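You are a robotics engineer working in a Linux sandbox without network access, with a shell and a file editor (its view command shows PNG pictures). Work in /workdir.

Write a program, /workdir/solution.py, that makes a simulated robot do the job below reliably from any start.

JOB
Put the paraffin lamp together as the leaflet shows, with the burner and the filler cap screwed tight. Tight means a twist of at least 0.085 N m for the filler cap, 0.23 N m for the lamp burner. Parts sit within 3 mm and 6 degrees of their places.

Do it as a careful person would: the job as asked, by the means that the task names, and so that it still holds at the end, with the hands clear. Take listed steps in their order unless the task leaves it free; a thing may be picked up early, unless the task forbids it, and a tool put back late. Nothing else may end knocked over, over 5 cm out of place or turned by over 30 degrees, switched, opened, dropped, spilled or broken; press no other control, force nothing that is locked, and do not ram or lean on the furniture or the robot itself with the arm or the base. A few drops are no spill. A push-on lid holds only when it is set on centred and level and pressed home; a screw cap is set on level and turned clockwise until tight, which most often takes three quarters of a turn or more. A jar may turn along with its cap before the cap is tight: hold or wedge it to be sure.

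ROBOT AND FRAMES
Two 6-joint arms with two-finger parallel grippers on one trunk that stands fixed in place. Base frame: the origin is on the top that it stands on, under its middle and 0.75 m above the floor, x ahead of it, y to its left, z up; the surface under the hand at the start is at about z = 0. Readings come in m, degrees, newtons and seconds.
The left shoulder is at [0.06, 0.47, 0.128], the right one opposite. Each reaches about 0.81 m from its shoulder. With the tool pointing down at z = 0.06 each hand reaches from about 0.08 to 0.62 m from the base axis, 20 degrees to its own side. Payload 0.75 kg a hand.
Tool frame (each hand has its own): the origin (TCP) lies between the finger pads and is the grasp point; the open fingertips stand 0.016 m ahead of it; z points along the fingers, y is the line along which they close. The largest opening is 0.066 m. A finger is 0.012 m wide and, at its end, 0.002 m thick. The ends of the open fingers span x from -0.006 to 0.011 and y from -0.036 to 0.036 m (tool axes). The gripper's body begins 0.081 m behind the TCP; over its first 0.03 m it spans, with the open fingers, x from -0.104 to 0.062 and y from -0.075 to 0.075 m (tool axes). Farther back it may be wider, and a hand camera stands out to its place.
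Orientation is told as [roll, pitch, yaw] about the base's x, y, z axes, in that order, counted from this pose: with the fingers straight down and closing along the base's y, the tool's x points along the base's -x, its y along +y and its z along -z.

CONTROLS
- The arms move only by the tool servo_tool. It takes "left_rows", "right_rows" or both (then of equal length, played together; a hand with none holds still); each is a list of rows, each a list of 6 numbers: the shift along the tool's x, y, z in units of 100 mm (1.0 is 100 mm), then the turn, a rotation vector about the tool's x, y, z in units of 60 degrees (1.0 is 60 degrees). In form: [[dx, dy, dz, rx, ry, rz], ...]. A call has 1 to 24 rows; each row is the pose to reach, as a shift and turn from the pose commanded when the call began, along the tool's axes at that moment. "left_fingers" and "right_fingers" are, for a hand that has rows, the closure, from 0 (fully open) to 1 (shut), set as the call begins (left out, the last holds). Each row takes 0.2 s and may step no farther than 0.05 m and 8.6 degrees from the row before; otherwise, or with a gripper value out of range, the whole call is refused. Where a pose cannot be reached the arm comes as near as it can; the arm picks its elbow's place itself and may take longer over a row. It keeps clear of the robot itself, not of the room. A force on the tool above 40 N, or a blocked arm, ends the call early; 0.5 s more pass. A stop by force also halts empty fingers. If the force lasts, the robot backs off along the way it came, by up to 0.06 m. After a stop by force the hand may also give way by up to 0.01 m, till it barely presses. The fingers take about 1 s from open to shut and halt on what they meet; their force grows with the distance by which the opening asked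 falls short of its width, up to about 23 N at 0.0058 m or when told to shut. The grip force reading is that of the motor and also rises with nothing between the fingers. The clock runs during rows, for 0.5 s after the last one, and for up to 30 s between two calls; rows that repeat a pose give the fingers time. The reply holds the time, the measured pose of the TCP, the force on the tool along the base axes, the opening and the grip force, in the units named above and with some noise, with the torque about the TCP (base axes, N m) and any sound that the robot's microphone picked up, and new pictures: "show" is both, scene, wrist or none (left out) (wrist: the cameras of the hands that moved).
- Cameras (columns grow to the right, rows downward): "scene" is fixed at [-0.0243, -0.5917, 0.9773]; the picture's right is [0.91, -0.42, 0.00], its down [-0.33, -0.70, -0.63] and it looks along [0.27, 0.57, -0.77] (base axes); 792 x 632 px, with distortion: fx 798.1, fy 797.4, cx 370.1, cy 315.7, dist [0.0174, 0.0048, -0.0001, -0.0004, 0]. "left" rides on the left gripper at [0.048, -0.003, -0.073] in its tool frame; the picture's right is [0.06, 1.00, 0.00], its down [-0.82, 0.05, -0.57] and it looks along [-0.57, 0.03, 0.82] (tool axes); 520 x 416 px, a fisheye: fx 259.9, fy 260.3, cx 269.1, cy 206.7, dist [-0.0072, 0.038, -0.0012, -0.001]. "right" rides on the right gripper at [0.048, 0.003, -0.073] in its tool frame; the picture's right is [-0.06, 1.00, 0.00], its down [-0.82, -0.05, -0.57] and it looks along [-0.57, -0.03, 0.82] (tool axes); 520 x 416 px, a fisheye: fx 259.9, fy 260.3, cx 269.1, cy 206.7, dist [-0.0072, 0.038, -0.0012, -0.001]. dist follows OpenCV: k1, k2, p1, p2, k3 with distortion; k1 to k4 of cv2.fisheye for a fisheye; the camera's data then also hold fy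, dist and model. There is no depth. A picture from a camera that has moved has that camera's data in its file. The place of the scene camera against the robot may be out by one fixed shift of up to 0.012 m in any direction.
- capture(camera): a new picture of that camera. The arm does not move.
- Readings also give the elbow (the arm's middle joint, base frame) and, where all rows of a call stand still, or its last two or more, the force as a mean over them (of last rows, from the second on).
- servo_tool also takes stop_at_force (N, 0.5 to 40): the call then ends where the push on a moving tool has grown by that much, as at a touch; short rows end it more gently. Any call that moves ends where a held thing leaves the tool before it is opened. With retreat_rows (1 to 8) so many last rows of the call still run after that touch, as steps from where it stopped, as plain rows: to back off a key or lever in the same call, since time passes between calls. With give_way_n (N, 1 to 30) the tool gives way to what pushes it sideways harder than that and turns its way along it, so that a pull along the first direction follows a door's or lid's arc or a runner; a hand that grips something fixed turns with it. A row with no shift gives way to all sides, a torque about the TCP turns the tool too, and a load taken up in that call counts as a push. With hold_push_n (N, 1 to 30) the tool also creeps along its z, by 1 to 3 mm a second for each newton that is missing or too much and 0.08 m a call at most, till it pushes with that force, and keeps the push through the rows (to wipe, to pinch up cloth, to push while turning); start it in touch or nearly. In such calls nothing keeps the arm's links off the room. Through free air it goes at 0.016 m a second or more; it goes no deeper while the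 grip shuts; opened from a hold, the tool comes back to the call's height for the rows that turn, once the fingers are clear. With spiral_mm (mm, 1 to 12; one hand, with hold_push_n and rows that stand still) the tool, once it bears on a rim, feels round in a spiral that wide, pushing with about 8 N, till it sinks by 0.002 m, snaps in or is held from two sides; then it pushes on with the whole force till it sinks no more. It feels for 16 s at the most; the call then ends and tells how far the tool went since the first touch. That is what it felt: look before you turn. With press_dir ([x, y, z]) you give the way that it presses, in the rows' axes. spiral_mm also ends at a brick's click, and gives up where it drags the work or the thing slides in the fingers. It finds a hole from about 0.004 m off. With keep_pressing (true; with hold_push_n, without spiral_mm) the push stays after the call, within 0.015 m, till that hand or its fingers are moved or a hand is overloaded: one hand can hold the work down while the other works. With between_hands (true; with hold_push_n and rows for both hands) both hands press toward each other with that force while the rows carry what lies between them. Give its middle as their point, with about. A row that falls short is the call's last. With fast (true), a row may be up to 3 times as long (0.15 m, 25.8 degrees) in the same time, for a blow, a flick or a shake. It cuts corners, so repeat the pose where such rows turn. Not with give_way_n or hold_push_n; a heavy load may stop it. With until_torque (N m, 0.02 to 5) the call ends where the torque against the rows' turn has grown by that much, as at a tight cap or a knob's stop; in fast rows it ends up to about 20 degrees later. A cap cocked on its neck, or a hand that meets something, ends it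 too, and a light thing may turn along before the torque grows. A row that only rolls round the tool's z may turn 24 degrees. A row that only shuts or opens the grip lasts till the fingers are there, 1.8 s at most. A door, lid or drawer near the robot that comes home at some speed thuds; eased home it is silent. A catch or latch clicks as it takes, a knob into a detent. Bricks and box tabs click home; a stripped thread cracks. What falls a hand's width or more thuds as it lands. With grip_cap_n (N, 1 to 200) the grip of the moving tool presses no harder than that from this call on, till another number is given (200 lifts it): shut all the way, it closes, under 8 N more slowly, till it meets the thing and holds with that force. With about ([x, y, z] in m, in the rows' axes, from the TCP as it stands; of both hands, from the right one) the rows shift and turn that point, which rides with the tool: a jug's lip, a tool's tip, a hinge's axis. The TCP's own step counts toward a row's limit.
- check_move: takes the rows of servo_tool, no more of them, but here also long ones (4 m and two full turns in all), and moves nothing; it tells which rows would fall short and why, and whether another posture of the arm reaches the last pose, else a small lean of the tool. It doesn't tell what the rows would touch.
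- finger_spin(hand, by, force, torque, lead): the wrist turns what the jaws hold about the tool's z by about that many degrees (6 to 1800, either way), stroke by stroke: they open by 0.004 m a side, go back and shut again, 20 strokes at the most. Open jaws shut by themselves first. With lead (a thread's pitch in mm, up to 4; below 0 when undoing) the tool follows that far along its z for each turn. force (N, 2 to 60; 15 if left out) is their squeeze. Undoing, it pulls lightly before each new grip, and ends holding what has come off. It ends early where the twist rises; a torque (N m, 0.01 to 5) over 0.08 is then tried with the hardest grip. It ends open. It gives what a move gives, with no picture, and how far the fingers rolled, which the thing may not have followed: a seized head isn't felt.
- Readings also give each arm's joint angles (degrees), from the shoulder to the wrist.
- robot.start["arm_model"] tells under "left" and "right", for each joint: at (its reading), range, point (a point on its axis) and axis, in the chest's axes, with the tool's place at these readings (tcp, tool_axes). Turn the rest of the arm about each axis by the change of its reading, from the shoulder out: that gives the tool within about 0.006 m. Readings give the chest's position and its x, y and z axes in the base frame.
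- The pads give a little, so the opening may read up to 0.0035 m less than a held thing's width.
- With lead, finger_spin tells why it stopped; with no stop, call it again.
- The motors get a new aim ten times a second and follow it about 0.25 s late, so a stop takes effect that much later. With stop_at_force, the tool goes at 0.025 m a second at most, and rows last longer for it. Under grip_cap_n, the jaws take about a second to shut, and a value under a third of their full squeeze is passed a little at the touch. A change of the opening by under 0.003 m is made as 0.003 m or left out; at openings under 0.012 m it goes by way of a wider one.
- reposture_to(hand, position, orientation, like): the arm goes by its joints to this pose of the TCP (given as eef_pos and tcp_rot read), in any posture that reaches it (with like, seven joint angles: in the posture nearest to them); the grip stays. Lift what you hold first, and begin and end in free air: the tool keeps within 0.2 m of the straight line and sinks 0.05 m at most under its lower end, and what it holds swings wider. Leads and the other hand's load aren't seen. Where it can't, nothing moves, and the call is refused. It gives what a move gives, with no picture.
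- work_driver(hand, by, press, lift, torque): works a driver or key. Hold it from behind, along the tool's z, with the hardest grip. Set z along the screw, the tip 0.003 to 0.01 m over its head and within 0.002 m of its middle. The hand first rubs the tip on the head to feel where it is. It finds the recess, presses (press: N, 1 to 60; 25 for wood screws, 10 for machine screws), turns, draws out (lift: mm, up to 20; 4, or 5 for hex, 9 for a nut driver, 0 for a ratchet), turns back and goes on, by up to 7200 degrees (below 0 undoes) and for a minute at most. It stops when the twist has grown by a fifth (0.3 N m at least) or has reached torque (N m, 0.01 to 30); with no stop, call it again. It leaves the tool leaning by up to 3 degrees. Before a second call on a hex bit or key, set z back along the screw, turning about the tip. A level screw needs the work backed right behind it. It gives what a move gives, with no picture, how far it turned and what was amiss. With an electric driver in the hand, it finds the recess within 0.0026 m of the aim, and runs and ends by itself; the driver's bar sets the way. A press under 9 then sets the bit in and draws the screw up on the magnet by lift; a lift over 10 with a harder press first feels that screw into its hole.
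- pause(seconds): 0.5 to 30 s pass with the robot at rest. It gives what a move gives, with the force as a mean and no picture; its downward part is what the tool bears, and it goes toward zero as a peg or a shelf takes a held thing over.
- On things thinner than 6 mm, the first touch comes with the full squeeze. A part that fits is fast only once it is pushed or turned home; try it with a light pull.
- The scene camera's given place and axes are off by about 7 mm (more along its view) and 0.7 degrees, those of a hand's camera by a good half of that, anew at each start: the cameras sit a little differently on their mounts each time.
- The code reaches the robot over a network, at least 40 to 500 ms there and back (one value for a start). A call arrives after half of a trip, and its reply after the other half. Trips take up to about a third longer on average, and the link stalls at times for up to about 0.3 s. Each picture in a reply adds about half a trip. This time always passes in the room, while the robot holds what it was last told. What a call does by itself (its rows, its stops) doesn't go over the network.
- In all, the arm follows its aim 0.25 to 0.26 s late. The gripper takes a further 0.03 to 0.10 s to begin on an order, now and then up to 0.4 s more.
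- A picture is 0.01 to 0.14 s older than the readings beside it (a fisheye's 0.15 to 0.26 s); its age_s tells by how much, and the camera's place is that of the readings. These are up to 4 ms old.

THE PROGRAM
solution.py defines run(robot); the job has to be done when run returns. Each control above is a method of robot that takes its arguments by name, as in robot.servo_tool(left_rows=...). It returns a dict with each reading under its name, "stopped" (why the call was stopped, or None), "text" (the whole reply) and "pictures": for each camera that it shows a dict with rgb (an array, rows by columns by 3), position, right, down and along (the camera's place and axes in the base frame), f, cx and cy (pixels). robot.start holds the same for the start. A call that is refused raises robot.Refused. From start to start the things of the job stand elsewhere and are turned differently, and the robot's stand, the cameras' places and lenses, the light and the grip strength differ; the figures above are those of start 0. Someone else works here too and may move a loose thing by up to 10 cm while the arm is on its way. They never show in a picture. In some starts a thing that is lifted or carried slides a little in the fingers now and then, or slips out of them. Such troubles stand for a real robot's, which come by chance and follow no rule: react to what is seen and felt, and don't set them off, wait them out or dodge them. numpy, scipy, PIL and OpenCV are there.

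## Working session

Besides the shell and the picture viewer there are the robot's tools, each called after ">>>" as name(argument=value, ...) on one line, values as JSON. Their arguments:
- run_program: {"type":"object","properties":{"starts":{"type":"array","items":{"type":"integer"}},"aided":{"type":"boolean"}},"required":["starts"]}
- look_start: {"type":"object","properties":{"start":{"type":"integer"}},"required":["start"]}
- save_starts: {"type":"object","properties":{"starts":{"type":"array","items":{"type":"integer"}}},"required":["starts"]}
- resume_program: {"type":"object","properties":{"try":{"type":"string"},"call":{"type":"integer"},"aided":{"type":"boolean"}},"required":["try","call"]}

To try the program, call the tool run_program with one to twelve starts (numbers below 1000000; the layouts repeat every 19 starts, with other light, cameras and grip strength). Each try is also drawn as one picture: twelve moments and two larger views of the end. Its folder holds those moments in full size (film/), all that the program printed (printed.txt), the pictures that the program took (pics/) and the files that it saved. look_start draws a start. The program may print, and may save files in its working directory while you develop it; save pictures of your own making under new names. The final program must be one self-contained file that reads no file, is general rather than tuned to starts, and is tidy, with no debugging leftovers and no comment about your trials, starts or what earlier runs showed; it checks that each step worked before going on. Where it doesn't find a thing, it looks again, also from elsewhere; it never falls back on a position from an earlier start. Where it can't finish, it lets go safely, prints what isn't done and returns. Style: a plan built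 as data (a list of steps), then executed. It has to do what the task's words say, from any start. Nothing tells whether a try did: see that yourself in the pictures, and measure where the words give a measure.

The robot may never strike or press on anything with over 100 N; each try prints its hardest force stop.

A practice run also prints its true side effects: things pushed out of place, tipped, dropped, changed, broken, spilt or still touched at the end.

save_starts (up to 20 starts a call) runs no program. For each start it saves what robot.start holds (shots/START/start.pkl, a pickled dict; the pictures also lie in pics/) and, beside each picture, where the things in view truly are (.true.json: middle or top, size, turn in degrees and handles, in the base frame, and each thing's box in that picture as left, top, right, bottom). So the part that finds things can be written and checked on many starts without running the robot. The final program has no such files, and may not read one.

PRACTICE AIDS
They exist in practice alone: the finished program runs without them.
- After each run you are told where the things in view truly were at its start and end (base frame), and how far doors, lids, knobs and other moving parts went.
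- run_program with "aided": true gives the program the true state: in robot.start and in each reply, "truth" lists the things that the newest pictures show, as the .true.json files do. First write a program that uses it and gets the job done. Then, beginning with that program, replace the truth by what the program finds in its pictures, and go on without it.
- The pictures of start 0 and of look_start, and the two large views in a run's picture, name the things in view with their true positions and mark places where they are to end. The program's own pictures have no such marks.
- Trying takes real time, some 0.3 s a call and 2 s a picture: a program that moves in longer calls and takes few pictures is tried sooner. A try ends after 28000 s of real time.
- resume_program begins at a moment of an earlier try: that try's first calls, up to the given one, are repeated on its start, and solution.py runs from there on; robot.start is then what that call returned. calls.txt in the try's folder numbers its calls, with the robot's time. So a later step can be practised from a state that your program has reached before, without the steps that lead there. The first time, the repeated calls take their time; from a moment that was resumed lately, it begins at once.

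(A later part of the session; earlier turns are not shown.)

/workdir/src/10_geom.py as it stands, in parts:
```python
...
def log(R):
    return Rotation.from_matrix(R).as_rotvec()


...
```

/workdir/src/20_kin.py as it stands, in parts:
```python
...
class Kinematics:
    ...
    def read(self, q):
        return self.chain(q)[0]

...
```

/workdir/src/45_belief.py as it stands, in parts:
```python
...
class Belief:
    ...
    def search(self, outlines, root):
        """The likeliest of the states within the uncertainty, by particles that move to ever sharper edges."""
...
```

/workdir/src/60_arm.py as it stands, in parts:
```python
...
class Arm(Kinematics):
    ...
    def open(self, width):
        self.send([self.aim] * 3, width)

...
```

```bash
cd /workdir && cat src/90_skills.py | head -420
```

```text
# ---------------------------------------------------------------- the plan

# Heights are in mm. `seat` is where the part's foot ends on the font, `stops` are the heights above the seat at
# which it is lined up on the way down, `aim` is the height to which the hand then leads it, and `rest` is how
# far above the seat it stays until it is screwed.
PutOn = namedtuple("PutOn", "part seat stops aim rest")
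# `tips` is the fingertips' height above the part's foot, and `sink` how far they may slide down before they could
# rub on the font. `press` keeps the font from turning (N), and `twist` is the least at which the part is tight (N m).
Screw = namedtuple("Screw", "part seat tips sink press twist")

PLAN = [
    PutOn("filler cap", (52, 0, 109), (26, 15), 2.5, 5),
    Screw("filler cap", (52, 0, 109), 6, 4, 4, 0.085),
    PutOn("wick", (0, 0, 108), (72, 61, 50, 14), -2.5, 0),
    PutOn("burner", (0, 0, 108), (72, 48, 37, 13), 1.5, 4),
    Screw("burner", (0, 0, 108.3), 39, 12, 12, 0.23),
    PutOn("flame spreader", (0, 0, 145), (35, 24, 13), -2.5, 0),
    PutOn("shade ring", (0, 0, 142), (54, 20, 9), 0.5, 0),
    PutOn("chimney", (0, 0, 142), (54, 20, 9), -2.5, 0),
    PutOn("shade", (0, 0, 161), (130, 62, 14, 4), -2.5, 0),
]


class Gauge:
    """Follows the twist while a part is screwed on; the wrist's own friction is what it reads most of the time.

    A stroke binds where the twist is well over the one asked for; short strokes in fresh grips must confirm that.
    """

    def __init__(self, step):
        self.step, self.press, self.readings = step, step.press, []
        self.turned, self.binds = 0.0, 0

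    def stroke(self, arm, span, height):
        """Turn the part, gripped at this height, by up to an angle; returns how far the hand has turned."""
        step, turned, twists, sunk = self.step, 0.0, [0.0], 0.0
        span, stride = (min(span, 40 * DEG), 5) if self.binds else (span, 20 if self.turned else 3)
        firm = 1.25 if self.turned < 1200 * DEG else 1.05
        arm.press(self.press)
        while span - turned > 2 * DEG and sunk < step.sink and twists[-1] < firm:
            turn = min(span - turned, stride * DEG)
            self.readings.append(arm.roll(turn))
            twists.append((self.readings[-1] - min(np.median(self.readings), 0.08)) / step.twist)
            turned, sunk = turned + turn, (height - arm.pose.p[2]) / MM
            stride = 7 if self.binds or twists[-1] * step.twist > 0.06 else 20
        arm.relax()
        if sunk < step.sink:
            self.binds = self.binds + (twists[-1] >= firm) if max(twists) > 0.6 else 0
        self.press = np.clip(self.press + (sunk < step.sink / 2) - (sunk > step.sink), step.press - 3, step.press + 1)
        self.turned += turned
        return turned


class Fitter:
    """Carries out the steps of the plan."""

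    PATIENCE = 6

    def __init__(self, robot):
        self.room = Room(robot)
        self.belief, self.lamp = self.room.belief, self.room.lamp
        self.grip, self.origin, self.tried = None, None, []
        self.mishaps = Trouble, robot.Refused, np.linalg.LinAlgError

    def seat(self, step, height=0.0):
        return self.lamp.pose * Pose((step.seat + EZ * height) * MM)

    def misfit(self, step, part, height):
        """How far the part is beside and above a height over its seat (mm), and how much it leans (degrees)."""
        pose = self.seat(step, height).inv() * part.pose
        return norm(pose.p[:2]) / MM, pose.p[2] / MM, angle(pose.z, EZ) / DEG

    def see(self, views, body, shift, turn):
        """Follow a body that may have moved a little (mm, degrees) in these pictures; the lamp may be hidden."""
        if body is self.lamp:
            self.belief.loosen(body, spread([shift, shift, 0.1], [0.1, 0.1, turn]))
        else:
            self.belief.loosen(body, spread(shift, turn, body.state.R @ body.middle))
        support = self.room.fit(views, body)
        if support is None and body is self.lamp:
            return
        if support is not None and support < 0.3:
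            self.belief.loosen(body, spread([5, 5, 1], [1, 1, 5]) if body is self.lamp else spread(4, 6))
            support = self.room.fit(views, body)
        if not support or support < 0.3:
            raise Trouble(f"the {body.name} isn't where it should be")

    def pick(self, carry):
        """Take the part and lift it; tells False instead if a close look shows it the other way round."""
        room, part, arm, grip = self.room, carry.part, carry.arm, carry.grip
        planned = part.pose
        hold = planned.inv() * carry.taking
        room.go(arm, arm.solve(backed(carry.taking, LOOK_BACK)), grip.width + PLAY)
        for back in (25 * MM, 0):
            view = room.view(arm)
            room.fit([view], room.board)
            room.check(view)
            self.see([view], part, 1, 0.5)
            if norm(part.pose.p - planned.p) > 15 * MM:
                raise Trouble(f"the {part.name} has moved")
            if part.reverse([view], room.things(part)):
                self.belief.reset(part, resting(part, room.board, 3))
                return False
            goal = backed(aligned(planned, part.pose) * hold, back)
            arm.glide(goal)
        arm.settle(goal, MM)
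        arm.shut(part.squeeze)
        if not -5 * MM < arm.opening - grip.width < 3 * MM:
            raise Trouble(f"the fingers missed the {part.name}")
        seen, self.origin = arm.pose.inv() * part.pose, part.pose
        part.state, part.parent, arm.held, self.grip = aligned(seen, grip.tool.inv()), arm, part, grip
        self.belief.reset(part, spread(1.5, 2, PADS - part.state.p))
        arm.glide(arm.pose.shifted(EZ * carry.start.lift), learn=False)
        self.see([room.view(arm)], part, 0.5, 1)
        return True

    def steer(self, arm, pose, settle=True):
        """Bring the held part onto this pose."""
        goal = aligned(arm.held.pose, pose) * arm.held.state.inv()
        arm.glide(goal, 0.3 if norm(goal.p - arm.pose.p) > 25 * MM else 0.12, learn=False)
        if settle:
            arm.settle(goal)

    def release(self, arm, onto=None):
        part = arm.held
        arm.relax()
        arm.open(self.grip.width + PLAY)
        part.state, part.parent, arm.held = (onto.pose.inv() if onto else Pose()) * part.pose, onto, None
        self.belief.reset(part, spread(1.2, 1.5, part.state.R @ part.middle))
        arm.glide(backed(arm.pose, 15 * MM), 0.15, learn=False)
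        arm.glide(backed(arm.pose, 45 * MM), 0.5)

    def leave(self, carry):
        """Set the held part down on the table."""
        room, arm, part = self.room, carry.arm, carry.part
        room.go(arm, arm.solve(carry.leaving.shifted(EZ * LIFT)))
        for height in (8 * MM, -1.5 * MM):
            view = room.view(arm)
            room.fit([view], room.board)
            with suppress(Trouble):
                self.see([view], part, 0.5, 1)
            self.steer(arm, carry.end.pose.shifted(EZ * height), height > 0)
        self.release(arm)
        self.see([room.view(arm)], part, 2, 2)
        self.belief.reset(part, resting(part, room.board, 3))

    def watch(self, arm, postures, target):
        """Have the other hand look on from the side, or else the scene camera; returns the eyes to use."""
        room, other = self.room, self.room.other(arm)
        try:
            room.go(other, vantage(room, other, arm, postures + [arm.q], target), WIDEST)
        except Trouble:
            room.visit(other, PARK)
            return [arm, None]
        return [arm, other]

    def look(self, eyes, part, doubt=0):
        """Follow the lamp and the part; with doubt (mm), the hands may be that far from where they seem to be."""
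        views, shift = [self.room.view(eye) for eye in eyes], 1 if doubt else 0.5
        for body, turn, arms in ((self.lamp, shift, self.room.arms), (part, 1.5 * shift, eyes[:1])):
            for arm in arms:
                self.belief.doubt(arm, doubt)
            self.see(views, body, shift, turn)

    def lower(self, step, arm, eyes, aside):
        """Lead the held part down onto its seat; tells whether it went in."""
        part = arm.held
        for height in step.stops:
            self.steer(arm, self.seat(step, height).shifted(aside), False)
            for _ in range(3):
                self.look(eyes, part)
                beside, above, lean = self.misfit(step, part, height)
                if above > 5 and height < step.stops[0]:
                    return False
                self.steer(arm, self.seat(step, height).shifted(aside))
                if beside < 2 and lean < 2.5:
                    break
        for last in (False, False, True):
            self.steer(arm, self.seat(step, step.aim).shifted(aside), False)
            self.look(eyes, part)
            beside, above, lean = self.misfit(step, part, step.rest)
            if last or beside < 1.5 or max(above, lean) > 3:
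                return self.sits(step, part, step.rest, 3 if step.rest else 6)
            self.steer(arm, self.seat(step, step.rest + 3).shifted(aside))

    def sits(self, step, part, height, high=3):
        beside, above, lean = self.misfit(step, part, height)
        return beside < 2.8 and above < high and lean < max(1.5 * high, 0.11 / part.solids[0].size)

    def choose(self, step, part):
        """The next carry, and whether it ends on the seat; a part that is hemmed in is first given room."""
        planner, above = Planner(self.room, part, self.tried), self.seat(step, step.stops[0]).p[2]
        start = Site(planner, part.pose, max(LIFT, above - part.pose.p[2]) if part.pose.p[2] > 0.08 else LIFT)
        seat = Site(planner, self.seat(step, step.rest), (step.stops[0] - step.rest) * MM)
        cost, carry = planner.toward(start, seat)
        if cost == np.inf:
            near = [other for other in self.room.parts.values()
                    if other.state and gaps(part.pose(part.points), placed([other])).min() < 0.09]
            cost, carry = cheapest([(0, other) for other in near],
                                   lambda _, other: Planner(self.room, other, self.tried).aside())
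        if cost == np.inf:
            raise Trouble(f"no hand can bring the {part.name} to its place")
        self.tried += [carry.taking, carry.leaving]
        return carry, carry.end is seat

    def put_on(self, step):
        room, part = self.room, self.room.parts[step.part]
        for _ in range(6):
            room.park()
            if not part.state:
                raise Trouble(f"the {part.name} is not in sight")
            view = room.view()
            room.fit([view], room.board)
            room.check(view)
            carry, last = self.choose(step, part)
            if self.pick(carry):
                if last:
                    return self.insert(step, part, carry)
                self.leave(carry)
        raise Trouble(f"the {part.name} doesn't come to hand")

    def insert(self, step, part, carry):
        room, arm = self.room, carry.arm
        ways = carry.end.ways(carry.leaving)
        hover = aligned(ways[1] * part.state, self.seat(step, step.stops[0] + 5)) * part.state.inv()
        room.go(arm, arm.solve(hover if arm.solve(hover) is not None else ways[1]))
        self.see([room.view(arm), room.view()], self.lamp, 1.5, 1.5)
        eyes = self.watch(arm, [arm.solve(ways[i], 8 * DEG) for i in (1, 0, 2)], self.seat(step, step.stops[1]).p)
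        for doubt, *aside in ((3, 0, 0), (5, 0, 0), (3, 0.8, 0), (3, -0.4, 0.7), (3, -0.4, -0.7)):
            self.look(eyes, part, doubt)
            if self.lower(step, arm, eyes, np.r_[aside, 0] * MM):
                break
            arm.glide(arm.pose.shifted(EZ * (self.seat(step, step.stops[0]).p - part.pose.p)), learn=False)
        else:
            raise Trouble(f"the {part.name} doesn't go in")
        self.release(arm, self.lamp)
        part.state = aligned(part.state, Pose(np.r_[part.state.p[:2], (step.seat[2] + step.rest) * MM]))
        self.look(eyes, part)
        if not self.sits(step, part, step.rest):
            raise Trouble(f"the {part.name} doesn't sit right")
        if not step.rest:
            self.join(part)

    def join(self, part):
        """From now on the part belongs to the lamp."""
        pose = part.state
        self.lamp.solids = self.lamp.solids + [solid.moved(aligned(pose, Pose(pose.p))) for solid in part.solids]
        del self.room.parts[part.name]

    def stroke(self, step, part, width):
        """The arm that can turn the part farthest in one go, and the tool's poses on the seat, 5 degrees apart."""
        best = None, []
        for arm in self.room.arms:
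            space, holds, last = self.room.space(arm, but=[part], beside=[]), [], None
            for heading in np.arange(720, 0, -5) * DEG:
                hold = Pose(EZ * (step.tips + 15.5) * MM, rz(heading) @ DOWN)
                q = arm.solve(self.seat(step, 5) * hold, slack=-5 * DEG)
                if q is None or space.clearance(q, width)[0] < 6 * MM or holds and travel(q, last) > 0.03:
                    holds = []
                else:
                    holds, last = holds + [hold], q
                    best = (arm, holds) if len(best[1]) < len(holds) < 52 else best
        if len(best[1]) < 9:
            raise Trouble(f"no hand can turn the {part.name}")
        return best

    def screw(self, step):
        room, part = self.room, self.room.parts[step.part]
        if not part.parent or self.misfit(step, part, 0)[0] > 6:
            self.put_on(PLAN[PLAN.index(step) - 1])
        width = part.pinches[0, 2]
        arm, holds = self.stroke(step, part, width + 10 * MM)
        postures = [arm.solve(self.seat(step, 5) * hold) for hold in holds]
        eyes = self.watch(arm, [postures[0], postures[len(holds) // 2], *postures[::-4]], self.seat(step, 15).p)
        room.go(arm, arm.solve(self.seat(step, 45) * holds[0]), width + 10 * MM)
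        gauge = Gauge(step)
        self.look(eyes, part)
        while gauge.binds < (3 if self.misfit(step, part, 0)[1] < 1 else 5):
            if gauge.turned > 1800 * DEG:
                raise Trouble(f"the {part.name} doesn't get tight")
            # The pads' middle lies off the wrist's axis: they grip best there, but only a short stroke allows it.
            hold = holds[0] * Pose([-PADS[0] if gauge.binds else 0, 0, 0])
            goal = self.lamp.pose * Pose(np.r_[part.state.p[:2], max(part.state.p[2], step.seat[2] * MM)]) * hold
            arm.glide(goal)
            arm.settle(goal, 0.7 * MM)
            arm.shut(part.squeeze)
            if abs(arm.opening - width) > 4 * MM:
                raise Trouble(f"the fingers missed the {part.name}")
            turned = gauge.stroke(arm, 5 * DEG * (len(holds) - 1), goal.p[2])
            arm.open(width + 10 * MM)
            clear = goal.p + 2 * part.middle + EZ * (3 - step.tips) * MM
            arm.glide(arm.pose.shifted(EZ * (clear - arm.pose.p)), learn=False)
            arm.roll(-turned)
            part.state = Pose(part.state(part.middle) - part.middle)
            self.belief.reset(part, spread([0.3, 0.3, 1], 0.1))
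            self.look(eyes, part)
        arm.glide(backed(arm.pose, 35 * MM), learn=False)
        if not self.sits(step, part, 0, high=2):
            raise Trouble(f"the {part.name} is stuck before its seat")
        self.join(part)

    def still_has(self, arm, step):
        """Tell whether the arm still has its part; one that has slipped out is taken to lie below the fingers."""
        part = arm.held
        if part and arm.opening < max(self.grip.width - 9.5 * MM, 0.5 * MM):
            if part.name == step.part and self.misfit(step, part, 0)[0] < 8:
                part.state, part.parent = Pose(step.seat * np.array(MM)), self.lamp
            else:
                part.state, part.parent = set_down(part, part.pose.R, part.pose(part.middle), self.room.board), None
            arm.held = None
        return arm.held is not None

    def let_go(self, step):
        """Set down what is held, straight back if it lay right below, and draw the hands back and up."""
        room = self.room
        for arm in room.arms:
            arm.sync()
        for arm in room.arms:
            if self.still_has(arm, step):
                if abs(self.origin.z[2]) < 0.5 and norm(arm.held.pose.p - self.origin.p - EZ * LIFT) < 10 * MM:
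                    self.steer(arm, self.origin.shifted(EZ * 2 * MM), False)
                    self.release(arm)
                else:
                    room.update(self.lamp)
                    room.rise(arm)
            if self.still_has(arm, step):
                room.visit(room.other(arm), PARK)
                carry = Planner(room, arm.held, self.tried).rest_for(arm, self.grip, self.origin)
                self.tried.append(carry.leaving)
                self.leave(carry)
            if room.clutter and room.space(arm).clearance(arm.q, arm.opening)[0] < 10 * MM:
                arm.open(max(arm.opening + PLAY / 2, self.grip.width + PLAY if self.grip else 0))
                with suppress(Trouble):
                    arm.glide(backed(arm.pose, 50 * MM), learn=False)
            room.rise(arm)

    def run(self):
        """Do the steps in their order, looking afresh after any trouble; returns those left undone."""
        room, todo, troubles, lost = self.room, list(PLAN), 0, True
        while todo and troubles < self.PATIENCE:
            step = todo[0]
            try:
                if lost:
                    self.let_go(step)
                    room.locate()
                    lost = False
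                (self.screw if isinstance(step, Screw) else self.put_on)(step)
                todo, troubles, self.tried = todo[1:], 0, []
            except self.mishaps as trouble:
                print(f"{step.part}: {trouble}")
                troubles, lost = troubles + 1, True
        for _ in range(3):
            with suppress(*self.mishaps):
                self.let_go(step)
                room.park()
                break
        return todo


def run(robot):
    todo = Fitter(robot).run()
    for step in todo:
        print(f"Not done: {'screw tight' if isinstance(step, Screw) else 'put on'} the {step.part}")
    if not todo:
        print("The lamp is put together.")
```

```bash
cd /workdir && cat src/80_planner.py
```

```text
# ---------------------------------------------------------------- choosing how to carry a part

Carry = namedtuple("Carry", "part arm grip taking leaving start end")
NO_WAY = np.inf, None
LOOK_BACK, LIFT = 90 * MM, 40 * MM


def strain(q):
    """How awkward a posture is; infinite beyond the joints' limits."""
    room = np.minimum(q - LOW, HIGH - q)
    if room.min() < 0:
        return np.inf
    return np.square(np.maximum(1 - room / (15 * DEG), 0)).sum() + 0.15 * abs(q[3]) + 0.05 * abs(q[5])


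def cheapest(options, refine):
    """The cheapest (cost, result) that `refine` makes of some options, each led by a bound on its cost."""
    best = NO_WAY
    for option in sorted(options, key=lambda option: option[0]):
        if option[0] >= best[0]:
            break
        best = min(best, refine(*option), key=lambda result: result[0])
    return best


class Site:
    """A pose at which a part is taken or left, after or before a straight lift."""

    def __init__(self, planner, pose, lift=LIFT):
        part, self.spaces, self.tried = planner.part, planner.spaces, planner.tried
        self.pose, self.lift = pose, lift
        self.spokes = [(solid, part.pose) for solid in part.solids if not isinstance(solid, Lathe)]
        self.turns = [Pose(R=rz(np.arctan2(pose.R[2, 1], pose.R[2, 0]) + turn * DEG)) for turn in range(0, 360, 15)]
        self.options, self.holds = cache(self.options), {}

    def ways(self, tool):
        return [tool, tool.shifted(EZ * self.lift), *(backed(tool, way) for way in (LOOK_BACK, 45 * MM, 15 * MM))]

    def options(self, arm, grip):
        """The tool's poses with this grip that the arm seems to reach, each with a bound on its cost."""
        options = []
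        for turn in self.turns:
            tool = self.pose * turn * grip.tool
            cost, worst = 0.5 * (angle(tool.z, -EZ) / (45 * DEG)) ** 2, 0
            cost += sum(norm(tool.p - old.p) < 20 * MM and np.abs(tool.R - old.R).max() < 0.4 for old in self.tried)
            for pose in self.ways(tool)[:3]:
                q = arm.solve_read(pose.shifted(-arm.state[6:9])) if tool.z[2] < 0.1 and worst < np.inf else None
                worst = np.inf if q is None else max(worst, strain(q - arm.state[:6]))
            if worst < np.inf:
                options.append((cost + worst, tool))
        return options

    def bound(self, arm, grip):
        options = [self.holds[arm, grip]] if (arm, grip) in self.holds else self.options(arm, grip)
        return min((cost for cost, _ in options), default=np.inf)

    def hold(self, arm, grip):
        """The cheapest of those poses that is clear of everything."""
        opening = grip.width + PLAY

        def refine(cost, tool):
            if gaps(tool(fingers_at(opening)), self.spokes).min() < 4 * MM:
                return NO_WAY
            rooms = []
            for pose in self.ways(tool):
                q = arm.solve(pose)
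                if q is None:
                    return NO_WAY
                rooms.append(self.spaces[arm].clearance(q, opening))
                if rooms[-1][0] < (4 if rooms[1:] else 2) * MM:
                    return NO_WAY
            room, clutter = np.min(rooms[1:], 0)
            cramped = max(1 - rooms[0][0] / (7 * MM), 0) + max(1 - room / (14 * MM), 0)
            return cost + 2 * cramped + 60 * max(5 * MM - clutter, 0), tool

        if (arm, grip) not in self.holds:
            self.holds[arm, grip] = cheapest(self.options(arm, grip), refine)
        return self.holds[arm, grip]


class Planner:
    """Finds the hand and the grip that bring a part to its seat, if need be by way of rests on the table.

    It prefers other poses of the tool than those already tried.
    """

    DETOUR = 2.5

    def __init__(self, room, part, tried=()):
        self.room, self.part, self.tried = room, part, tried
        self.spaces = {arm: room.space(arm, but=[part], beside=[]) for arm in room.arms}
        self.carry = cache(self.carry)

    def carry(self, start, end):
        def refine(_, arm, grip):
            cost, taking = start.hold(arm, grip)
            more, leaving = end.hold(arm, grip) if taking else NO_WAY
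            return cost + more + grip.cost, Carry(self.part, arm, grip, taking, leaving, start, end)

        options = [(start.bound(arm, grip), arm, grip) for arm, grip in product(self.room.arms, self.part.grips)]
        return cheapest([(cost + end.bound(arm, grip) + grip.cost, arm, grip)
                         for cost, arm, grip in options if cost < np.inf], refine)

    def spots(self, radius):
        """Roomy places on level ground, well apart from each other."""
        room, X = self.room, grid((0.12, -0.3, 0.03), 0.02, (20, 36, 1)).reshape(-1, 3)
        solids = placed(room.things(room.board, self.part)) + room.fixtures
        free = np.min([gaps(X + EZ * up, solids) for up in (0, 0.05)] + [room.clutter.distance(X)], 0) - radius
        inside = np.min(np.array([0.15, 0.37]) - np.abs(room.board.pose.local(X)[:, :2]), 1)
        merit = np.where((np.abs(inside) > radius + 10 * MM) & (free > 15 * MM),
                         np.minimum(free, 0.06) - 0.1 * norm(X[:, :2] - [0.28, 0.05]), -1)
        spots = []
        while merit.max() > -1 and len(spots) < 8:
            spots.append(X[merit.argmax()])
            merit[norm(X - spots[-1]) < 0.09] = -1
        return spots

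    def rests(self, tilts):
        part, sites = self.part, []
        for tilt in tilts:
            spots = self.spots(norm(((part.points - part.middle) @ ry(tilt * DEG).T)[:, :2]).max())
            turns = [rz(heading * DEG) @ ry(tilt * DEG) for heading in range(0, 360, 30 if tilt % 180 else 360)]
            sites += [Site(self, set_down(part, R, spot, self.room.board)) for spot in spots for R in turns]
        return sites

    def toward(self, start, seat):
        """The cost of the best way to the seat, and its first carry."""
        best, upright = self.carry(start, seat), self.rests([0])
        lying = self.rests([tilt for tilt in self.part.tilts if tilt % 180][:1])
        upturned = self.rests([180] * int(start.pose.z[2] < -0.5))
        for detours in (product(upright), product(lying), product(lying, upright), product(upturned, lying)):
            for rests in detours:
                cost = self.DETOUR * sum(2 - rest.pose.z[2] for rest in rests)
                if best[0] < cost + 2.5:
                    break
                for a, b in pairwise([start, *rests, seat]):
                    cost += self.carry(a, b)[0] if cost < best[0] else np.inf
                if cost < best[0]:
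                    best = cost, self.carry(start, rests[0])[1]
        return best

    def aside(self):
        """The cost of the best carry to a roomy place, upright or as the part lies, and that carry."""
        start, lies = Site(self, self.part.pose), angle(self.part.pose.z, EZ) / DEG
        sites = self.rests({0, min(self.part.tilts, key=lambda tilt: abs(tilt - lies))})
        options = [(1 - site.pose.z[2], site) for site in sites if norm(site.pose.p - start.pose.p) > 0.07]
        return cheapest(options, lambda cost, site: (cost + self.carry(start, site)[0], self.carry(start, site)[1]))

    def rest_for(self, arm, grip, origin):
        """The carry that leaves a part that is already held: upright, where it was taken, or lying."""
        def refine(cost, site):
            more, leaving = site.hold(arm, grip)
            return cost + more, Carry(self.part, arm, grip, None, leaving, None, site)

        options = [(2 - 2 * site.pose.z[2], site) for site in self.rests(self.part.tilts)]
        cost, carry = cheapest(options + [(1, Site(self, origin))], refine)
        if cost == np.inf:
            raise Trouble(f"no place to leave the {self.part.name}")
        return carry


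def vantage(room, arm, worker, postures, target):
    """Joint readings from which an arm sees the target from the side while the worker takes these postures."""
    space, mount = room.space(arm, beside=postures), arm.camera.state
    blinds = [pair for q in postures[:2] for pair in worker.solids(q)]
    across = unit((target - (worker.tool(postures[1]) * worker.camera.state).p) * [1, 1, 0])
    probes = target + 15 * MM * np.vstack([np.eye(3), -np.eye(3)])

    def refine(cost, tool):
        q, eye = arm.solve(tool), tool(mount.p)
        if q is None or np.any(space.clearance(q, WIDEST) < [22 * MM, 10 * MM]):
            return NO_WAY
        rays = unit(probes - eye)
        hidden = [solid.hit(pose.local(eye), rays @ pose.R) < norm(probes - eye) for solid, pose in blinds]
        return cost + 3 * np.any(hidden, 0).mean(), q

    options = []
    for heading, lean, distance in product(np.arange(0, 360, 12) * DEG, (12, 27, 42), (0.2, 0.23, 0.27, 0.32)):
        R = tool_axes(heading, lean * DEG)
        tool = Pose(target - R @ (mount.p + mount.z * distance), R)
        q = arm.solve_read(tool)
        if q is not None:
            cost = strain(q) / 2 + travel(arm.q, q) / 4 + 12 * distance - lean / 60
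            options.append((cost + 1.5 * (rz(heading)[:, 0] @ across) ** 2, tool))
    return cheapest(options, refine)[1]
```

```bash
cd /workdir && cat src/70_room.py src/60_arm.py
```

```text
# ---------------------------------------------------------------- keeping clear

@cache
def body_points():
    return np.vstack([solid.surface(16 * MM) for solid in PALM]), LINKS[0].surface(25 * MM)


def travel(a, b):
    """About how far the hand moves between two postures."""
    return np.abs(b - a) @ [0.45, 0.45, 0.4, 0.15, 0.2, 0.08]


class Space:
    """What one arm must keep clear of."""

    def __init__(self, arm, solids, clutter, floor=0.0):
        self.arm, self.solids, self.clutter, self.floor = arm, solids, clutter, floor
        self.middles = np.array([pose(solid.middle) for solid, pose in solids])
        self.reaches = np.square([solid.size + 45 * MM for solid, _ in solids])

    def clearance(self, q, opening, load=np.zeros((0, 3))):
        """The room left between the arm with its load (points on the tool) and the solids, and the clutter."""
        chain, (palm, forearm), near = self.arm.true_chain(q), body_points(), np.vstack([fingers_at(opening), load])
        lower, upper = link_solids(*chain)[len(PALM):][:2]
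        X = np.vstack([chain[0](near), chain[0](palm), lower[1](forearm)])
        spare = np.repeat([0, 8 * MM, 12 * MM], [len(near), len(palm), len(forearm)])
        close = np.square(X).sum(1) - 2 * self.middles @ X.T < (self.reaches - np.square(self.middles).sum(1))[:, None]
        room = min((X[:, 2] - spare).min() - self.floor, gaps(X[:-len(forearm):2], [upper]).min() - 8 * MM, 33 * MM)
        for (solid, pose), some in zip(self.solids, close):
            if some.any():
                room = min(room, (solid.distance(pose.local(X[some])) - spare[some]).min())
        low = X[X[:, 2] < 0.12]
        return np.array([room, self.clutter.distance(low).min() if self.clutter and len(low) else 1])

    def route(self, goal, opening, load):
        """Joint readings that lead to the goal with room to spare, from two trees that grow toward each other."""
        ends, random = np.array([self.arm.q, goal]), np.random.default_rng(0)
        tight = np.array([self.clearance(q, opening, load) for q in ends]) - 1.5 * MM
        if tight[1, 0] < -1.5 * MM:
            raise Trouble(f"no room there for the {self.arm.side} arm")

        def advance(a, b):
            for q in np.linspace(a, b, int(travel(a, b) / 0.02) + 2)[1:]:
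                need = np.minimum((tight + 0.08 * travel(ends, q)[:, None]).min(0), [25 * MM, 10 * MM])
                if np.any(self.clearance(q, opening, load) < need):
                    return a
                a = q
            return b

        def shortened(path):
            for _ in range(50 * (len(path) > 2)):
                i, j = np.sort(random.choice(len(path) - 1, 2, replace=False))
                a, b = (path[k] + random.choice([k > i, random.uniform()]) * (path[k + 1] - path[k]) for k in (i, j))
                if advance(a, b) is b:
                    path = [*path[:i + 1], a, b, *path[j + 1:]]
            return [b for a, b in pairwise(path) if travel(a, b) > 1e-6]

        if advance(ends[0], goal) is goal:
            return [goal]
        trees = [[end] for end in ends[:, None]]
        for count in range(2500):
            grown, other = trees[count % 2], trees[1 - count % 2]
            around = grown[random.integers(len(grown))][-1]
            aim = np.clip(random.normal(around, random.uniform(5, 45) * DEG), LOW, HIGH)
            for tree in (grown, other):
                path = tree[travel(np.array([path[-1] for path in tree]), aim).argmin()]
                aim = advance(path[-1], aim)
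                if travel(path[-1], aim) == 0:
                    break
                tree.append(np.vstack([path, aim]))
            if travel(grown[-1][-1], other[-1][-1]) == 0:
                return shortened([*trees[0][-1], *trees[1][-1][-2::-1]])
        raise Trouble(f"no free way for the {self.arm.side} arm")


# ---------------------------------------------------------------- the room

Station = namedtuple("Station", "place heading lean")
PARK = Station((0.26, 0.5, 0.31), 0, 0)
SURVEYS = [[PARK, Station((0.13, 0.21, 0.28), 0, -13), Station((0.3, 0.21, 0.29), 0, -4),
            Station((0.42, 0.2, 0.3), 0, 6)],
           [Station((0.33, 0.36, 0.3), -100, 5), Station((0.17, 0.12, 0.31), -35, 10),
            Station((0.4, 0.25, 0.3), -40, 15), Station((0.22, 0.2, 0.28), 70, 0)]]


class Room:
    """The robot, and what it believes about the things around it."""

    def __init__(self, robot):
        self.robot, self.belief, self.clutter = robot, Belief(), None
        self.arms = [Arm(robot, side, self.hear) for side in ("left", "right")]
        self.scene = Body("camera", [], camera_pose(robot.start["pictures"]["scene"]))
        self.belief.reset(self.scene, spread(7, 0.7))
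        for arm in self.arms:
            self.belief.reset(arm, np.diag(arm.SPREAD ** 2))
            self.belief.reset(arm.camera, spread([4, 3, 4.5], 0.35))
        self.board, self.leaflet = Body("board", BOARD), Part("leaflet", LEAFLET, (0,))
        self.holder = Body("holder", HOLDER, Pose(), self.board)
        self.lamp, self.parts = Part("font", FONT, (0,)), make_parts()
        self.fixtures = [(solid, Pose()) for solid in (*POST, HEAD)]
        self.fixtures += [(KEEP_OUT, Pose(arm.shoulder * [1, 1, 0])) for arm in self.arms]
        self.first_view = self.view(picture=robot.start["pictures"]["scene"])

    def hear(self, reply):
        for arm in self.arms:
            before = arm.q
            arm.take(reply)
            self.belief.fade(arm, np.exp(-norm(arm.q - before) / (60 * DEG)))

    def other(self, arm):
        return self.arms[arm is self.arms[0]]

    def things(self, *but):
        bodies = [self.board, self.holder, self.leaflet, self.lamp, *self.parts.values()] if self.board.state else []
        return [body for body in bodies if body.state and (body.parent or body).state is not None and body not in but]

    def space(self, arm, but=(), beside=None):
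        """What is in this arm's way, with the other arm in each of some postures (or as it stands)."""
        other = self.other(arm)
        solids = placed(self.things(arm.held, *but)) + self.fixtures
        for q in [other.q] if beside is None else beside:
            solids += other.solids(q)[:-2]
        return Space(arm, solids, self.clutter, 0.0 if self.clutter else 0.2)

    def go(self, arm, goal, width=None):
        """Move an arm to these joint readings, around whatever is in its way."""
        if goal is None:
            raise Trouble(f"out of the {arm.side} arm's reach")
        if np.abs(goal - arm.q).max() > 2 * DEG:
            load = arm.held.state(arm.held.points[::3]) if arm.held else np.zeros((0, 3))
            arm.follow(self.space(arm).route(goal, max(arm.opening, width or 0), load), width=width)
        elif width:
            arm.open(width)

    def visit(self, arm, station):
        axes = tool_axes(station.heading * arm.mirror[1] * DEG, station.lean * DEG)
        q = arm.solve(Pose(station.place * arm.mirror, axes))
        if q is not None and station is not PARK and self.space(arm).clearance(q, WIDEST)[0] < 20 * MM:
            raise Trouble("no room to look from there")
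        self.go(arm, q, None if arm.held or arm.opening > WIDEST - 3 * MM else WIDEST)

    def rise(self, arm):
        """Lift a hand that is down among the things, if there is room straight above."""
        if arm.pose.p[2] < 0.18:
            with suppress(Trouble):
                self.go(arm, arm.solve(arm.pose.shifted(EZ * (0.22 - arm.pose.p[2]))))

    def park(self):
        for arm in sorted(self.arms, key=lambda arm: -arm.pose.p[2]):
            self.visit(arm, PARK)

    def view(self, arm=None, picture=None):
        """A new picture from an arm's camera, or else the scene's."""
        name = arm.side if arm else "scene"
        view = View(picture or self.robot.capture(camera=name)["pictures"][name], arm.camera if arm else self.scene)
        if arm and arm.opening > WIDEST - 3 * MM and not self.clutter:
            self.belief.fit([view], arm.fingers(), least=0.55)
        solids = [(solid, Pose()) for solid in POST]
        for each in self.arms:
            solids += each.solids()[:len(FINGERS)] + each.solids()[len(FINGERS) + len(PALM) * (each is arm):]
        view.screen(solids)
        return view

    def fit(self, views, body, least=0.3):
        return self.belief.fit(views, body, self.things(), least)

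    def survey(self, stations):
        """Pictures from the scene camera and from both hands, each camera placed by the board's edges."""
        views = [self.view()]
        if not self.board.state:
            self.board.state = find_board(views + [self.first_view])
            self.belief.reset(self.board, spread([20, 20, 0.2], [0.02, 0.02, 2]))
            views.append(self.first_view)
        self.fit(views, self.board)
        for arm in self.arms:
            for station in stations:
                try:
                    self.visit(arm, station)
                except Trouble:
                    continue
                views.append(self.view(arm))
                self.fit(views[-1:], self.board)
                views[-1].freeze()
            self.visit(arm, PARK)
        for view in views:
            view.freeze()
            belief = Belief()
            belief.reset(view.camera, spread(3, 0.2))
            belief.fit([view], self.board, self.things())
            view.fields.clear()
        return views

    def locate(self):
        """Find the font, the leaflet and the parts, from further places if one is missing.

        A part that was left on the font counts as still there unless it shows elsewhere.
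        """
        self.park()
        views, parts = [], list(self.parts.values())
        seated = {part: part.state for part in parts if part.parent}
        for stations in SURVEYS:
            views += self.survey(stations)
            evidence = Evidence(views, self.board, [self.holder])
            evidence.assign([self.leaflet])
            evidence.assign([self.lamp])
            if self.lamp.state:
                evidence.assign(parts)
                if all(part.state for part in parts):
                    break
        self.clutter = evidence.clutter()
        if not self.lamp.state:
            raise Trouble("the font is not in sight")
        for part in parts:
            if part.state:
                part.reverse(views, self.things(part))
            if part.state and part.pose.p[2] > 0.11:
                part.state, part.parent = self.lamp.pose.inv() * part.pose, self.lamp
            elif not part.state and part in seated:
                part.state, part.parent = seated[part], self.lamp
        for body in self.things(self.board, self.holder, self.leaflet):
            self.belief.reset(body, resting(body, self.board, 3))

    def update(self, body):
        """Look for a body that may have been moved, from where the cameras are."""
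        views = [self.view(arm) for arm in (None, *self.arms)]
        sure, pose = Evidence(views, self.board, [self.holder]).find(body)
        if sure > Evidence.SURE and norm(pose.p - body.pose.p) > 8 * MM:
            body.state = pose

    def check(self, view):
        """Make sure that no thing has left the place where this picture should show it."""
        maps = tint_maps(view, self.board)
        for body in self.things(self.board, self.holder, self.leaflet) if maps else ():
            match = colours(view, maps, body, self.things())
            if not body.parent and len(match) > 15 and match.mean() < -0.6:
                trial, belief = body.at(body.pose), Belief()
                belief.reset(trial, resting(trial, self.board, 4))
                if (belief.fit([view], trial, self.things(body), 0) or 1) < 0.35:
                    raise Trouble(f"the {body.name} has moved")


# ---------------------------------------------------------------- moving an arm

class Trouble(Exception):
    """A step did not go as planned."""


class Arm(Kinematics):
    """An arm with its readings; its moves make up for the sag and friction of the joints."""

    STIFFNESS = np.array([2.5, 4, 5.5, 1.2, 2, 0.25]) / DEG

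    def __init__(self, robot, side, listener):
        self.robot, self.side, self.listener = robot, side, listener
        model = robot.start["arm_model"][side]
        signs = np.array([-1, 1, 1, -1, 1, -1.0]) if model["axis"][0][2] < 0 else np.ones(6)
        super().__init__(np.array(model["point"][1]) + np.round(robot.start["chest position"], 3), signs)
        self.take(robot.start)
        self.camera = Body("camera", [], self.reading.inv() * camera_pose(robot.start["pictures"][side]), self)
        self.mirror = np.array([1, np.sign(self.shoulder[1]), 1])
        self.aim, self.way, self.learned = self.q, np.zeros(6), np.zeros((2, 6))
        self.held = None

    def take(self, reply):
        self.reply, self.opening = reply, reply[self.side + "_opening"]
        self.reading = Pose(reply[self.side + "_eef_pos"],
                            Rotation.from_euler("xyz", reply[self.side + "_tcp_rot"], degrees=True).as_matrix() @ DOWN)
        coarse = np.delete(reply[self.side + "_joint angles"], 2) * DEG
        fine = self.solve_read(self.reading)
        self.q = fine if fine is not None and np.abs(fine - coarse).max() < 0.4 * DEG else coarse

    def sync(self):
        """Command the pose that the arm has, so that the command is known."""
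        here, read = self.q, [list(self.reply[self.side + name]) for name in ("_eef_pos", "_tcp_rot", "_joint angles")]
        with suppress(self.robot.Refused):
            self.listener(self.robot.reposture_to(hand=self.side, position=read[0], orientation=read[1], like=read[2]))
        self.aim, self.way, self.learned = here, np.zeros(6), np.zeros((2, 6))

    def send(self, aims, width=None, **options):
        """Command these joint angles, one row each."""
        if width is not None:
            options[self.side + "_fingers"] = float(np.clip(1 - width / WIDEST, 0, 1))
        legs = [(a, b, self.read(a).to(self.read(b))) for a, b in pairwise([self.aim, *aims])]
        aims = np.vstack([np.linspace(a, b, int(max(norm(way[:3]) / (45 * MM), norm(way[3:]) / (8 * DEG))) + 2)[1:]
                          for a, b, way in legs])
        for part in np.array_split(aims, (len(aims) + 23) // 24):
            start = self.read(self.aim).inv()
            steps = [start * self.read(aim) for aim in part]
            rows = [np.r_[step.p * 10, log(step.R) / DEG / 60].tolist() for step in steps]
            reply = self.robot.servo_tool(**{self.side + "_rows": rows}, **options)
            self.listener(reply)
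            self.aim = part[-1]
            if reply["stopped"] or "out of reach" in reply["text"]:
                self.sync()
                raise Trouble(f"the {self.side} arm stopped: {reply['stopped'] or 'out of reach'}")

    def lead(self, q, way):
        """How far the command must lie beyond q for joints that move this way."""
        load = self.gravity(q)
        sag = np.array([0, 0.15 + 0.13 * load[1], 0.4, 0, 0.6 * load[4], 0]) * DEG
        drag = np.array([0.16, 0.25 + 0.1 * abs(load[1]), 0.45, 0.12, 0.22, 0.17]) * DEG
        return way * drag - sag + self.learned[0] + way * self.learned[1]

    def follow(self, path, pace=1.0, learn=True, **options):
        """Go through these joint readings; pace 1 is about 0.13 m/s."""
        stations = [self.q]
        for q in path:
            span = np.abs(q - stations[-1])
            size = max(span @ [0.6, 0.6, 0.45, 0.15, 0.2, 0] / (32 * MM), norm(span) / (5 * DEG))
            stations += list(np.linspace(stations[-1], q, int(size / pace) + 2)[1:])
        if pace > 0.3:
            stations[-1:] = [stations[-1] + (stations[-2] - stations[-1]) * left for left in (0.4, 0.1, 0)]
        aims, last = [], self.q
        for q in stations[1:]:
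            moves = np.abs(q - last) > 0.03 * DEG
            self.way, last = np.where(moves, np.sign(q - last), self.way), np.where(moves, q, last)
            aims.append(q + self.lead(q, self.way))
        self.send(aims + aims[-1:], **options)
        if learn:
            miss = np.clip(path[-1] - self.q, -0.5 * DEG, 0.5 * DEG)
            self.learned += [0.35 * miss, 0.3 * miss * self.way]

    def glide(self, goal, pace=0.3, **options):
        """Move the tool along a straight line."""
        start = self.pose
        way = start.to(goal)
        parts = np.linspace(0, 1, int(max(norm(way[:3]) / (15 * MM), norm(way[3:]) / (4 * DEG))) + 2)[1:]
        path = [self.solve(start.nudged(way * part), slack=3 * DEG) for part in parts]
        if any(q is None for q in path) or np.abs(np.diff([self.q] + path, axis=0)).max() > 30 * DEG:
            raise Trouble(f"the {self.side} arm can't go straight on")
        self.follow(path, pace, **options)

    def settle(self, goal, within=0.6 * MM):
        """Try again till the tool is at its goal; the height counts for less."""
        for attempt in range(7):
            if norm(self.reply[self.side + "_ft_force"]) > 27:
                raise Trouble(f"something is in the {self.side} hand's way")
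            miss = self.pose.to(goal)
            if norm(miss[:2]) < within and abs(miss[2]) < 1.5 * MM and norm(miss[3:]) < 0.6 * DEG:
                return
            self.glide(goal, learn=attempt < 3)

    def solids(self, q=None):
        chain = self.true_chain(self.q if q is None else q)
        return finger_solids(chain[0], self.opening) + link_solids(*chain)

    def fingers(self):
        lines = [(FINGER_LINES + EY * self.opening / 2) * [1, side, 1] for side in (-1, 1)]
        return Body("fingers", [Lines(np.vstack(lines))], Pose(), self)

    def open(self, width):
        self.send([self.aim] * 3, width)

    def shut(self, force):
        self.send([self.aim] * 7, 0, grip_cap_n=force)

    def press(self, force):
        """Bear straight down from where the tool rests."""
        tool, at, axes = self.chain(self.q)
        torque = np.cross(axes, tool.p - at) @ (-force * EZ)
        self.way = np.r_[np.clip(torque[:5] / 0.5, -1, 1), self.way[5]]
        aim = np.r_[(self.q + self.lead(self.q, self.way) + torque / self.STIFFNESS)[:5], self.aim[5]]
        self.send([*np.linspace(self.aim, aim, 5)[1:], aim])

    def relax(self):
        """Stop pushing, and stay."""
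        self.way = np.zeros(6)
        self.send(np.linspace(self.aim, self.q + self.lead(self.q, self.way), 4)[1:])

    def roll(self, turn):
        """Turn the tool about its z; returns the twist (N m) that then holds against a clockwise turn."""
        end = self.aim + np.eye(6)[5] * self.signs[5] * turn
        self.way[5] = np.sign(end[5] - self.aim[5])
        self.send([end, end])
        return self.reply[self.side + "_moment"][2]
```

```bash
cd /workdir && cat dev/dbg.py && ls runs | tail -40 && cat dev/lg.sh
```

```text
# ================================================================ DEBUG (not part of the final program)
import time, pickle, os, resource
np.set_printoptions(precision=1, suppress=True, linewidth=200)
DBG = dict(n=0, t0=time.time(), truth={}, room=None, calls=0, tag='')
TRUE = {'font': 'lamp font', 'filler cap': 'filler cap', 'wick': 'round wick', 'burner': 'lamp burner', 'flame spreader': 'flame spreader', 'shade ring': 'shade ring', 'chimney': 'lamp chimney', 'shade': 'opal lamp shade', 'board': 'lamp board', 'leaflet': 'paraffin lamp leaflet'}
def say(*a): print('[%d c%d %.0fs]' % (time.time() - DBG['t0'], DBG['calls'], DBG['room'].arms[0].reply['clock'] if DBG['room'] else 0), *a, flush=True)
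def _draw(im, uv, col):
    for a in uv:
        if np.isfinite(a).all() and abs(a).max() < 3000: cv2.circle(im, (int(((a[0] + .5) * 1.5 - .5) * 16), int(((a[1] + .5) * 1.5 - .5) * 16)), 9, col, -1, cv2.LINE_AA, 4)
def _over(v, bodies, others):
    im = cv2.resize(np.uint8(255 * (np.clip(v.rgb[..., ::-1] - 12, 0, 255) / 255) ** .75), None, fx=1.5, fy=1.5, interpolation=cv2.INTER_CUBIC)
    for b in bodies:
        o = Outline(v, b, others, 3)
        if len(o.X):
            o.locate(Belief()); e, w = o.nearest(1.); _draw(im, o.uv[w > .3], (0, 255, 0)); _draw(im, o.uv[w <= .3], (0, 0, 255))
    return im[::-1, ::-1].copy() if v.fisheye else cv2.resize(im, (780, 624))
def _save(views, bodies, tag):
    os.makedirs('ov', exist_ok=True); DBG['n'] += 1
    cv2.imwrite('ov/%03d_%s.jpg' % (DBG['n'], tag.replace(' ', '_')), np.hstack([_over(v, bodies, DBG['room'].things()) for v in views]))
    return DBG['n']
def _terr(b):
    t, r = DBG['truth'].get(TRUE.get(b.name)), DBG['room']
    if not t or not b.state or 'lamp board' not in DBG['truth']: return ''
    c = b.pose(b.middle if b.name != 'font' else [0, 0, .0825])
    return 'terr %s tilt %.0f/%s' % ((c - t['centre'] - (r.board.pose.p - DBG['truth']['lamp board']['centre']) * [1, 1, 0]) * 1e3, angle(b.pose.z, EZ) / DEG, '%s yaw %s' % (t.get('tilt'), t.get('yaw', t.get('turn'))))
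def _wrap(cls, name, after=None, before=None):
    f = getattr(cls, name)
    def g(self, *a, **k):
        if before: before(self, *a, **k)
        r = f(self, *a, **k)
        if after: after(self, r, *a, **k)
        return r
    setattr(cls, name, g)
class _Spy:
    """Logs all replies; with REPLAY=(folder, n) the first n replies come from that log."""
    def __init__(s, r):
        s._r = r; s.start = r.start; s.Refused = r.Refused; s.old = []
        if REPLAY:
            with open(REPLAY[0] + '/replies.pkl', 'rb') as f:
                s.start = pickle.load(f)
                try:
                    while len(s.old) < REPLAY[1]: s.old.append(f.tell()); pickle.load(f)
                except EOFError: pass
            s.f = open(REPLAY[0] + '/replies.pkl', 'rb')
        s.log = open('replies.pkl', 'wb'); pickle.dump(s.start, s.log)
        DBG['truth'].update({t['name']: t for t in s.start.get('truth') or []})
    def __getattr__(s, n):
        def f(**k):
            if DBG['calls'] < len(s.old):
                s.f.seek(s.old[DBG['calls']]); n0, k0, r = pickle.load(s.f)
                if n0 != n or k0.keys() != k.keys(): say('DIVERGED', n0, n); raise SystemExit
            else:
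                try: r = getattr(s._r, n)(**k)
                except s.Refused as e: r = str(e)
            DBG['calls'] += 1; pickle.dump((n, k, r), s.log); s.log.flush()
            if isinstance(r, str): raise s.Refused(r)
            DBG['truth'].update({t['name']: t for t in r.get('truth') or []})
            if r.get('stopped'): say('STOPPED', n, r['stopped'])
            x = [l for l in r['text'].split('\n') if l and not l.startswith(('left_', 'right_', 'chest', 'clock', 'stopped', 'stops so far')) and 'joints allow' not in l and n != 'capture']
            if x: say('TEXT', n, x)
            return r
        return f
REPLAY = None
Fitter.PATIENCE = 4
_wrap(Room, '__init__', lambda s, r, *a: DBG.update(room=s))
def _fit(s, r, views, body, least=.3):
    DBG['sup'] = r
    if body.name == 'board': DBG.setdefault('bs', []).append(-1 if r is None else r)
_wrap(Room, 'fit', _fit)
def _located(s, r):
    say('LOCATED board', s.board.pose.p * 1e3, np.array(DBG.pop('bs', [])) * 10, 'mem', resource.getrusage(0).ru_maxrss // 1000)
    for b in [s.leaflet, s.lamp, *s.parts.values()]: print('    ', b.name, b.state and b.pose(b.middle) * 1e3, _terr(b))
_wrap(Room, 'locate', _located)
def _assigned(s, r, wanted):
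    if len(wanted) > 1 or wanted and wanted[0].name not in ('leaflet', 'font'):
        V = list(s.tints); os.makedirs('ov', exist_ok=True); DBG['n'] += 1
        P = [cv2.resize(_over(v, s.known + [s.board], s.known), (520, 416)) for v in V]; P += [0 * P[0]] * (-len(P) % 4)
        cv2.imwrite('ov/%03d_survey.jpg' % DBG['n'], np.vstack([np.hstack(P[i:i + 4]) for i in range(0, len(P), 4)]))
_wrap(Evidence, 'assign', _assigned)
_see = Fitter.see
def see(s, views, body, shift, turn):
    p = body.pose
    try: _see(s, views, body, shift, turn)
    finally:
        n = _save(views, [b for b in {body, s.lamp} if b.state], body.name) if body is not s.lamp or (DBG['sup'] or 0) < .3 else 0
        d = p.to(body.pose)
        say('  see', body.name, '#%d' % n, 'sup %.2f' % (DBG['sup'] or -1), 'moved', d[:3] * 1e3, '%.1f' % (angle(p.z, body.pose.z) / DEG), _terr(body))
Fitter.see = see
_wrap(Fitter, 'misfit', lambda s, r, st, p, h: say('  misfit at', h, np.array(r), s.seat(st, h).local(p.pose.p)[:2] * 1e3))
def _chosen(s, r, step, part):
    c = r[0]; say('CARRY', c.part.name, c.arm.side, 'grip z %.0f beta %.0f' % (c.grip.tool(PADS)[2] * 1e3, np.arctan2(c.grip.tool.z[0], -c.grip.tool.z[2]) / DEG), 'cost %.1f+%.1f' % (c.start.hold(c.arm, c.grip)[0], c.end.hold(c.arm, c.grip)[0]), 'to seat' if r[1] else 'to rest %s %s' % (c.end.pose.p * 1e3, c.end.pose.z), 'q', c.arm.solve(c.taking) / DEG, c.arm.solve(c.leaving) / DEG)
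_wrap(Fitter, 'choose', _chosen, lambda s, a, b: say('plan', b.name))
_wrap(Arm, 'relax', lambda s, r: DBG.get('tw') and say('  TW', *DBG.pop('tw')))
_wrap(Arm, 'shut', lambda s, r, f: say('  shut', s.side, s.opening * 1e3, s.reply[s.side + '_gripper_force']))
_wrap(Arm, 'settle', lambda s, r, g, *a: say('  settled', s.pose.to(g)[:3] * 1e3, '%.1f' % (norm(s.pose.to(g)[3:]) / DEG)))
_wrap(Arm, 'roll', lambda s, r, t: t > 0 and DBG.setdefault('tw', []).append('%.0f:%.2f:%.1f' % (t / DEG, r, (s.pose.p[2] - DBG['z0']) * 1e3)))
_wrap(Arm, 'press', None, lambda s, f: (DBG.update(z0=s.pose.p[2]), say('  press', f)))
_wrap(Space, 'route', lambda s, r, *a: len(r) > 1 and say('  route', s.arm.side, len(r)))
_wrap(Fitter, 'watch', lambda s, r, a, p, t: say('WATCH', r[1] and ((r[1].camera.pose.p - t) * 1e3, r[1].q / DEG), 'own', (a.camera.pose.p - t) * 1e3))
_wrap(Fitter, 'stroke', lambda s, r, *a: say('STROKE', r[0].side, 5 * len(r[1]) - 5))
_wrap(Fitter, 'join', lambda s, r, p: say('JOINED', p.name, *[(t['centre'], t['tilt'], t['yaw']) for t in (DBG['truth'].get(TRUE[p.name]), DBG['truth'].get('lamp font')) if t]))
_wrap(Cap, 'reverse', lambda s, r, *a: r and say('REVERSED', _terr(s)))
_wrap(Fitter, 'let_go', None, lambda s, st: say('LET GO'))
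_run = run
def run(robot):
    import sys
    out = sys.stdout; sys.stdout = open('log.txt', 'w')
    try: _run(_Spy(robot))
    finally:
        sys.stdout.flush(); sys.stdout = out
        print(''.join(l[:150] for l in open('log.txt') if not l.startswith(('[', ' '))))
    say('END mem', resource.getrusage(0).ru_maxrss // 1000, 'cpu %.0f' % time.process_time())
033_start26
034_start21
034_start23
034_start36
034_start42
035_start22
035_start24
035_start29
035_start35
036_start19
036_start20
036_start25
036_start27
036_start28
036_start31
036_start33
036_start34
037_start27
037_start37
037_start40
037_start43
037_start45
037_start50
037_start55
037_start61
037_start74
038_start38
038_start41
038_start42
038_start55
038_start59
038_start74
038_start93
039_start112
039_start131
039_start60
039_start64
039_start67
039_start80
039_start99
#!/bin/sh
# dev/lg.sh RUN from-regex n
grep -v "settled\|see font\|stops so far" /workdir/runs/$1/log.txt | sed 's/terr//; s/filler cap/cap/; s/flame //; s/^\[[0-9]* /[/; s/  */ /g; s/\[ /[/g; s/array//g' | grep -m1 -A$3 "$2" | cut -c1-${4:-150}
```

```bash
cd /workdir && cat > dev/stops.py <<'E'
import re,glob,sys,numpy as np
# sequences of misfit at the same stop, with 3 failing tries
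for d in sorted(glob.glob('runs/03[3-9]_*')):
    try: L=open(d+'/log.txt').read().split('\n')
    except: continue
    part=None; seq=[]
    ev=[]
    for l in L:
        m=re.search(r'CARRY (.*?) (left|right)',l)
        if m: part=m.group(1); ev.append(('carry',part))
        m=re.search(r'misfit at (\S+) \[(.*?)\]',l)
        if m: ev.append((float(m.group(1)),[float(x) for x in m.group(2).split()],part))
        if 'STROKE' in l: ev.append(('stroke',))
        if 'JOINED' in l: ev.append(('joined',))
        if l and not l.startswith(('[',' ')): ev.append(('TROUBLE',l))
    for i in range(len(ev)-3):
        a=ev[i:i+3]
        if all(isinstance(e[0],float) and e[0]==a[0][0] and e[0]>5 for e in a) and all(e[1][0]>=2 or e[1][2]>=2.5 for e in a):
            print(d[5:],a[0][2],a[0][0],[e[1] for e in a],'->',[e[:2] for e in ev[i+3:i+6]])
E
python3 dev/stops.py | cut -c1-300
```

```text
039_start112 chimney 20.0 [[2.1, -0.3, 0.7], [2.5, 0.1, 0.6], [3.4, 0.2, 1.3]] -> [(9.0, [3.6, 6.6, 1.5]), (54.0, [2.9, -0.5, 0.5]), (54.0, [2.3, -0.7, 0.2])]
039_start131 chimney 9.0 [[2.8, 5.0, 0.3], [2.2, 4.2, 1.9], [2.1, 3.7, 1.3]] -> [('TROUBLE', "chimney: the chimney isn't where it should be"), ('carry', 'chimney'), (54.0, [1.3, -2.2, 0.7])]
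```

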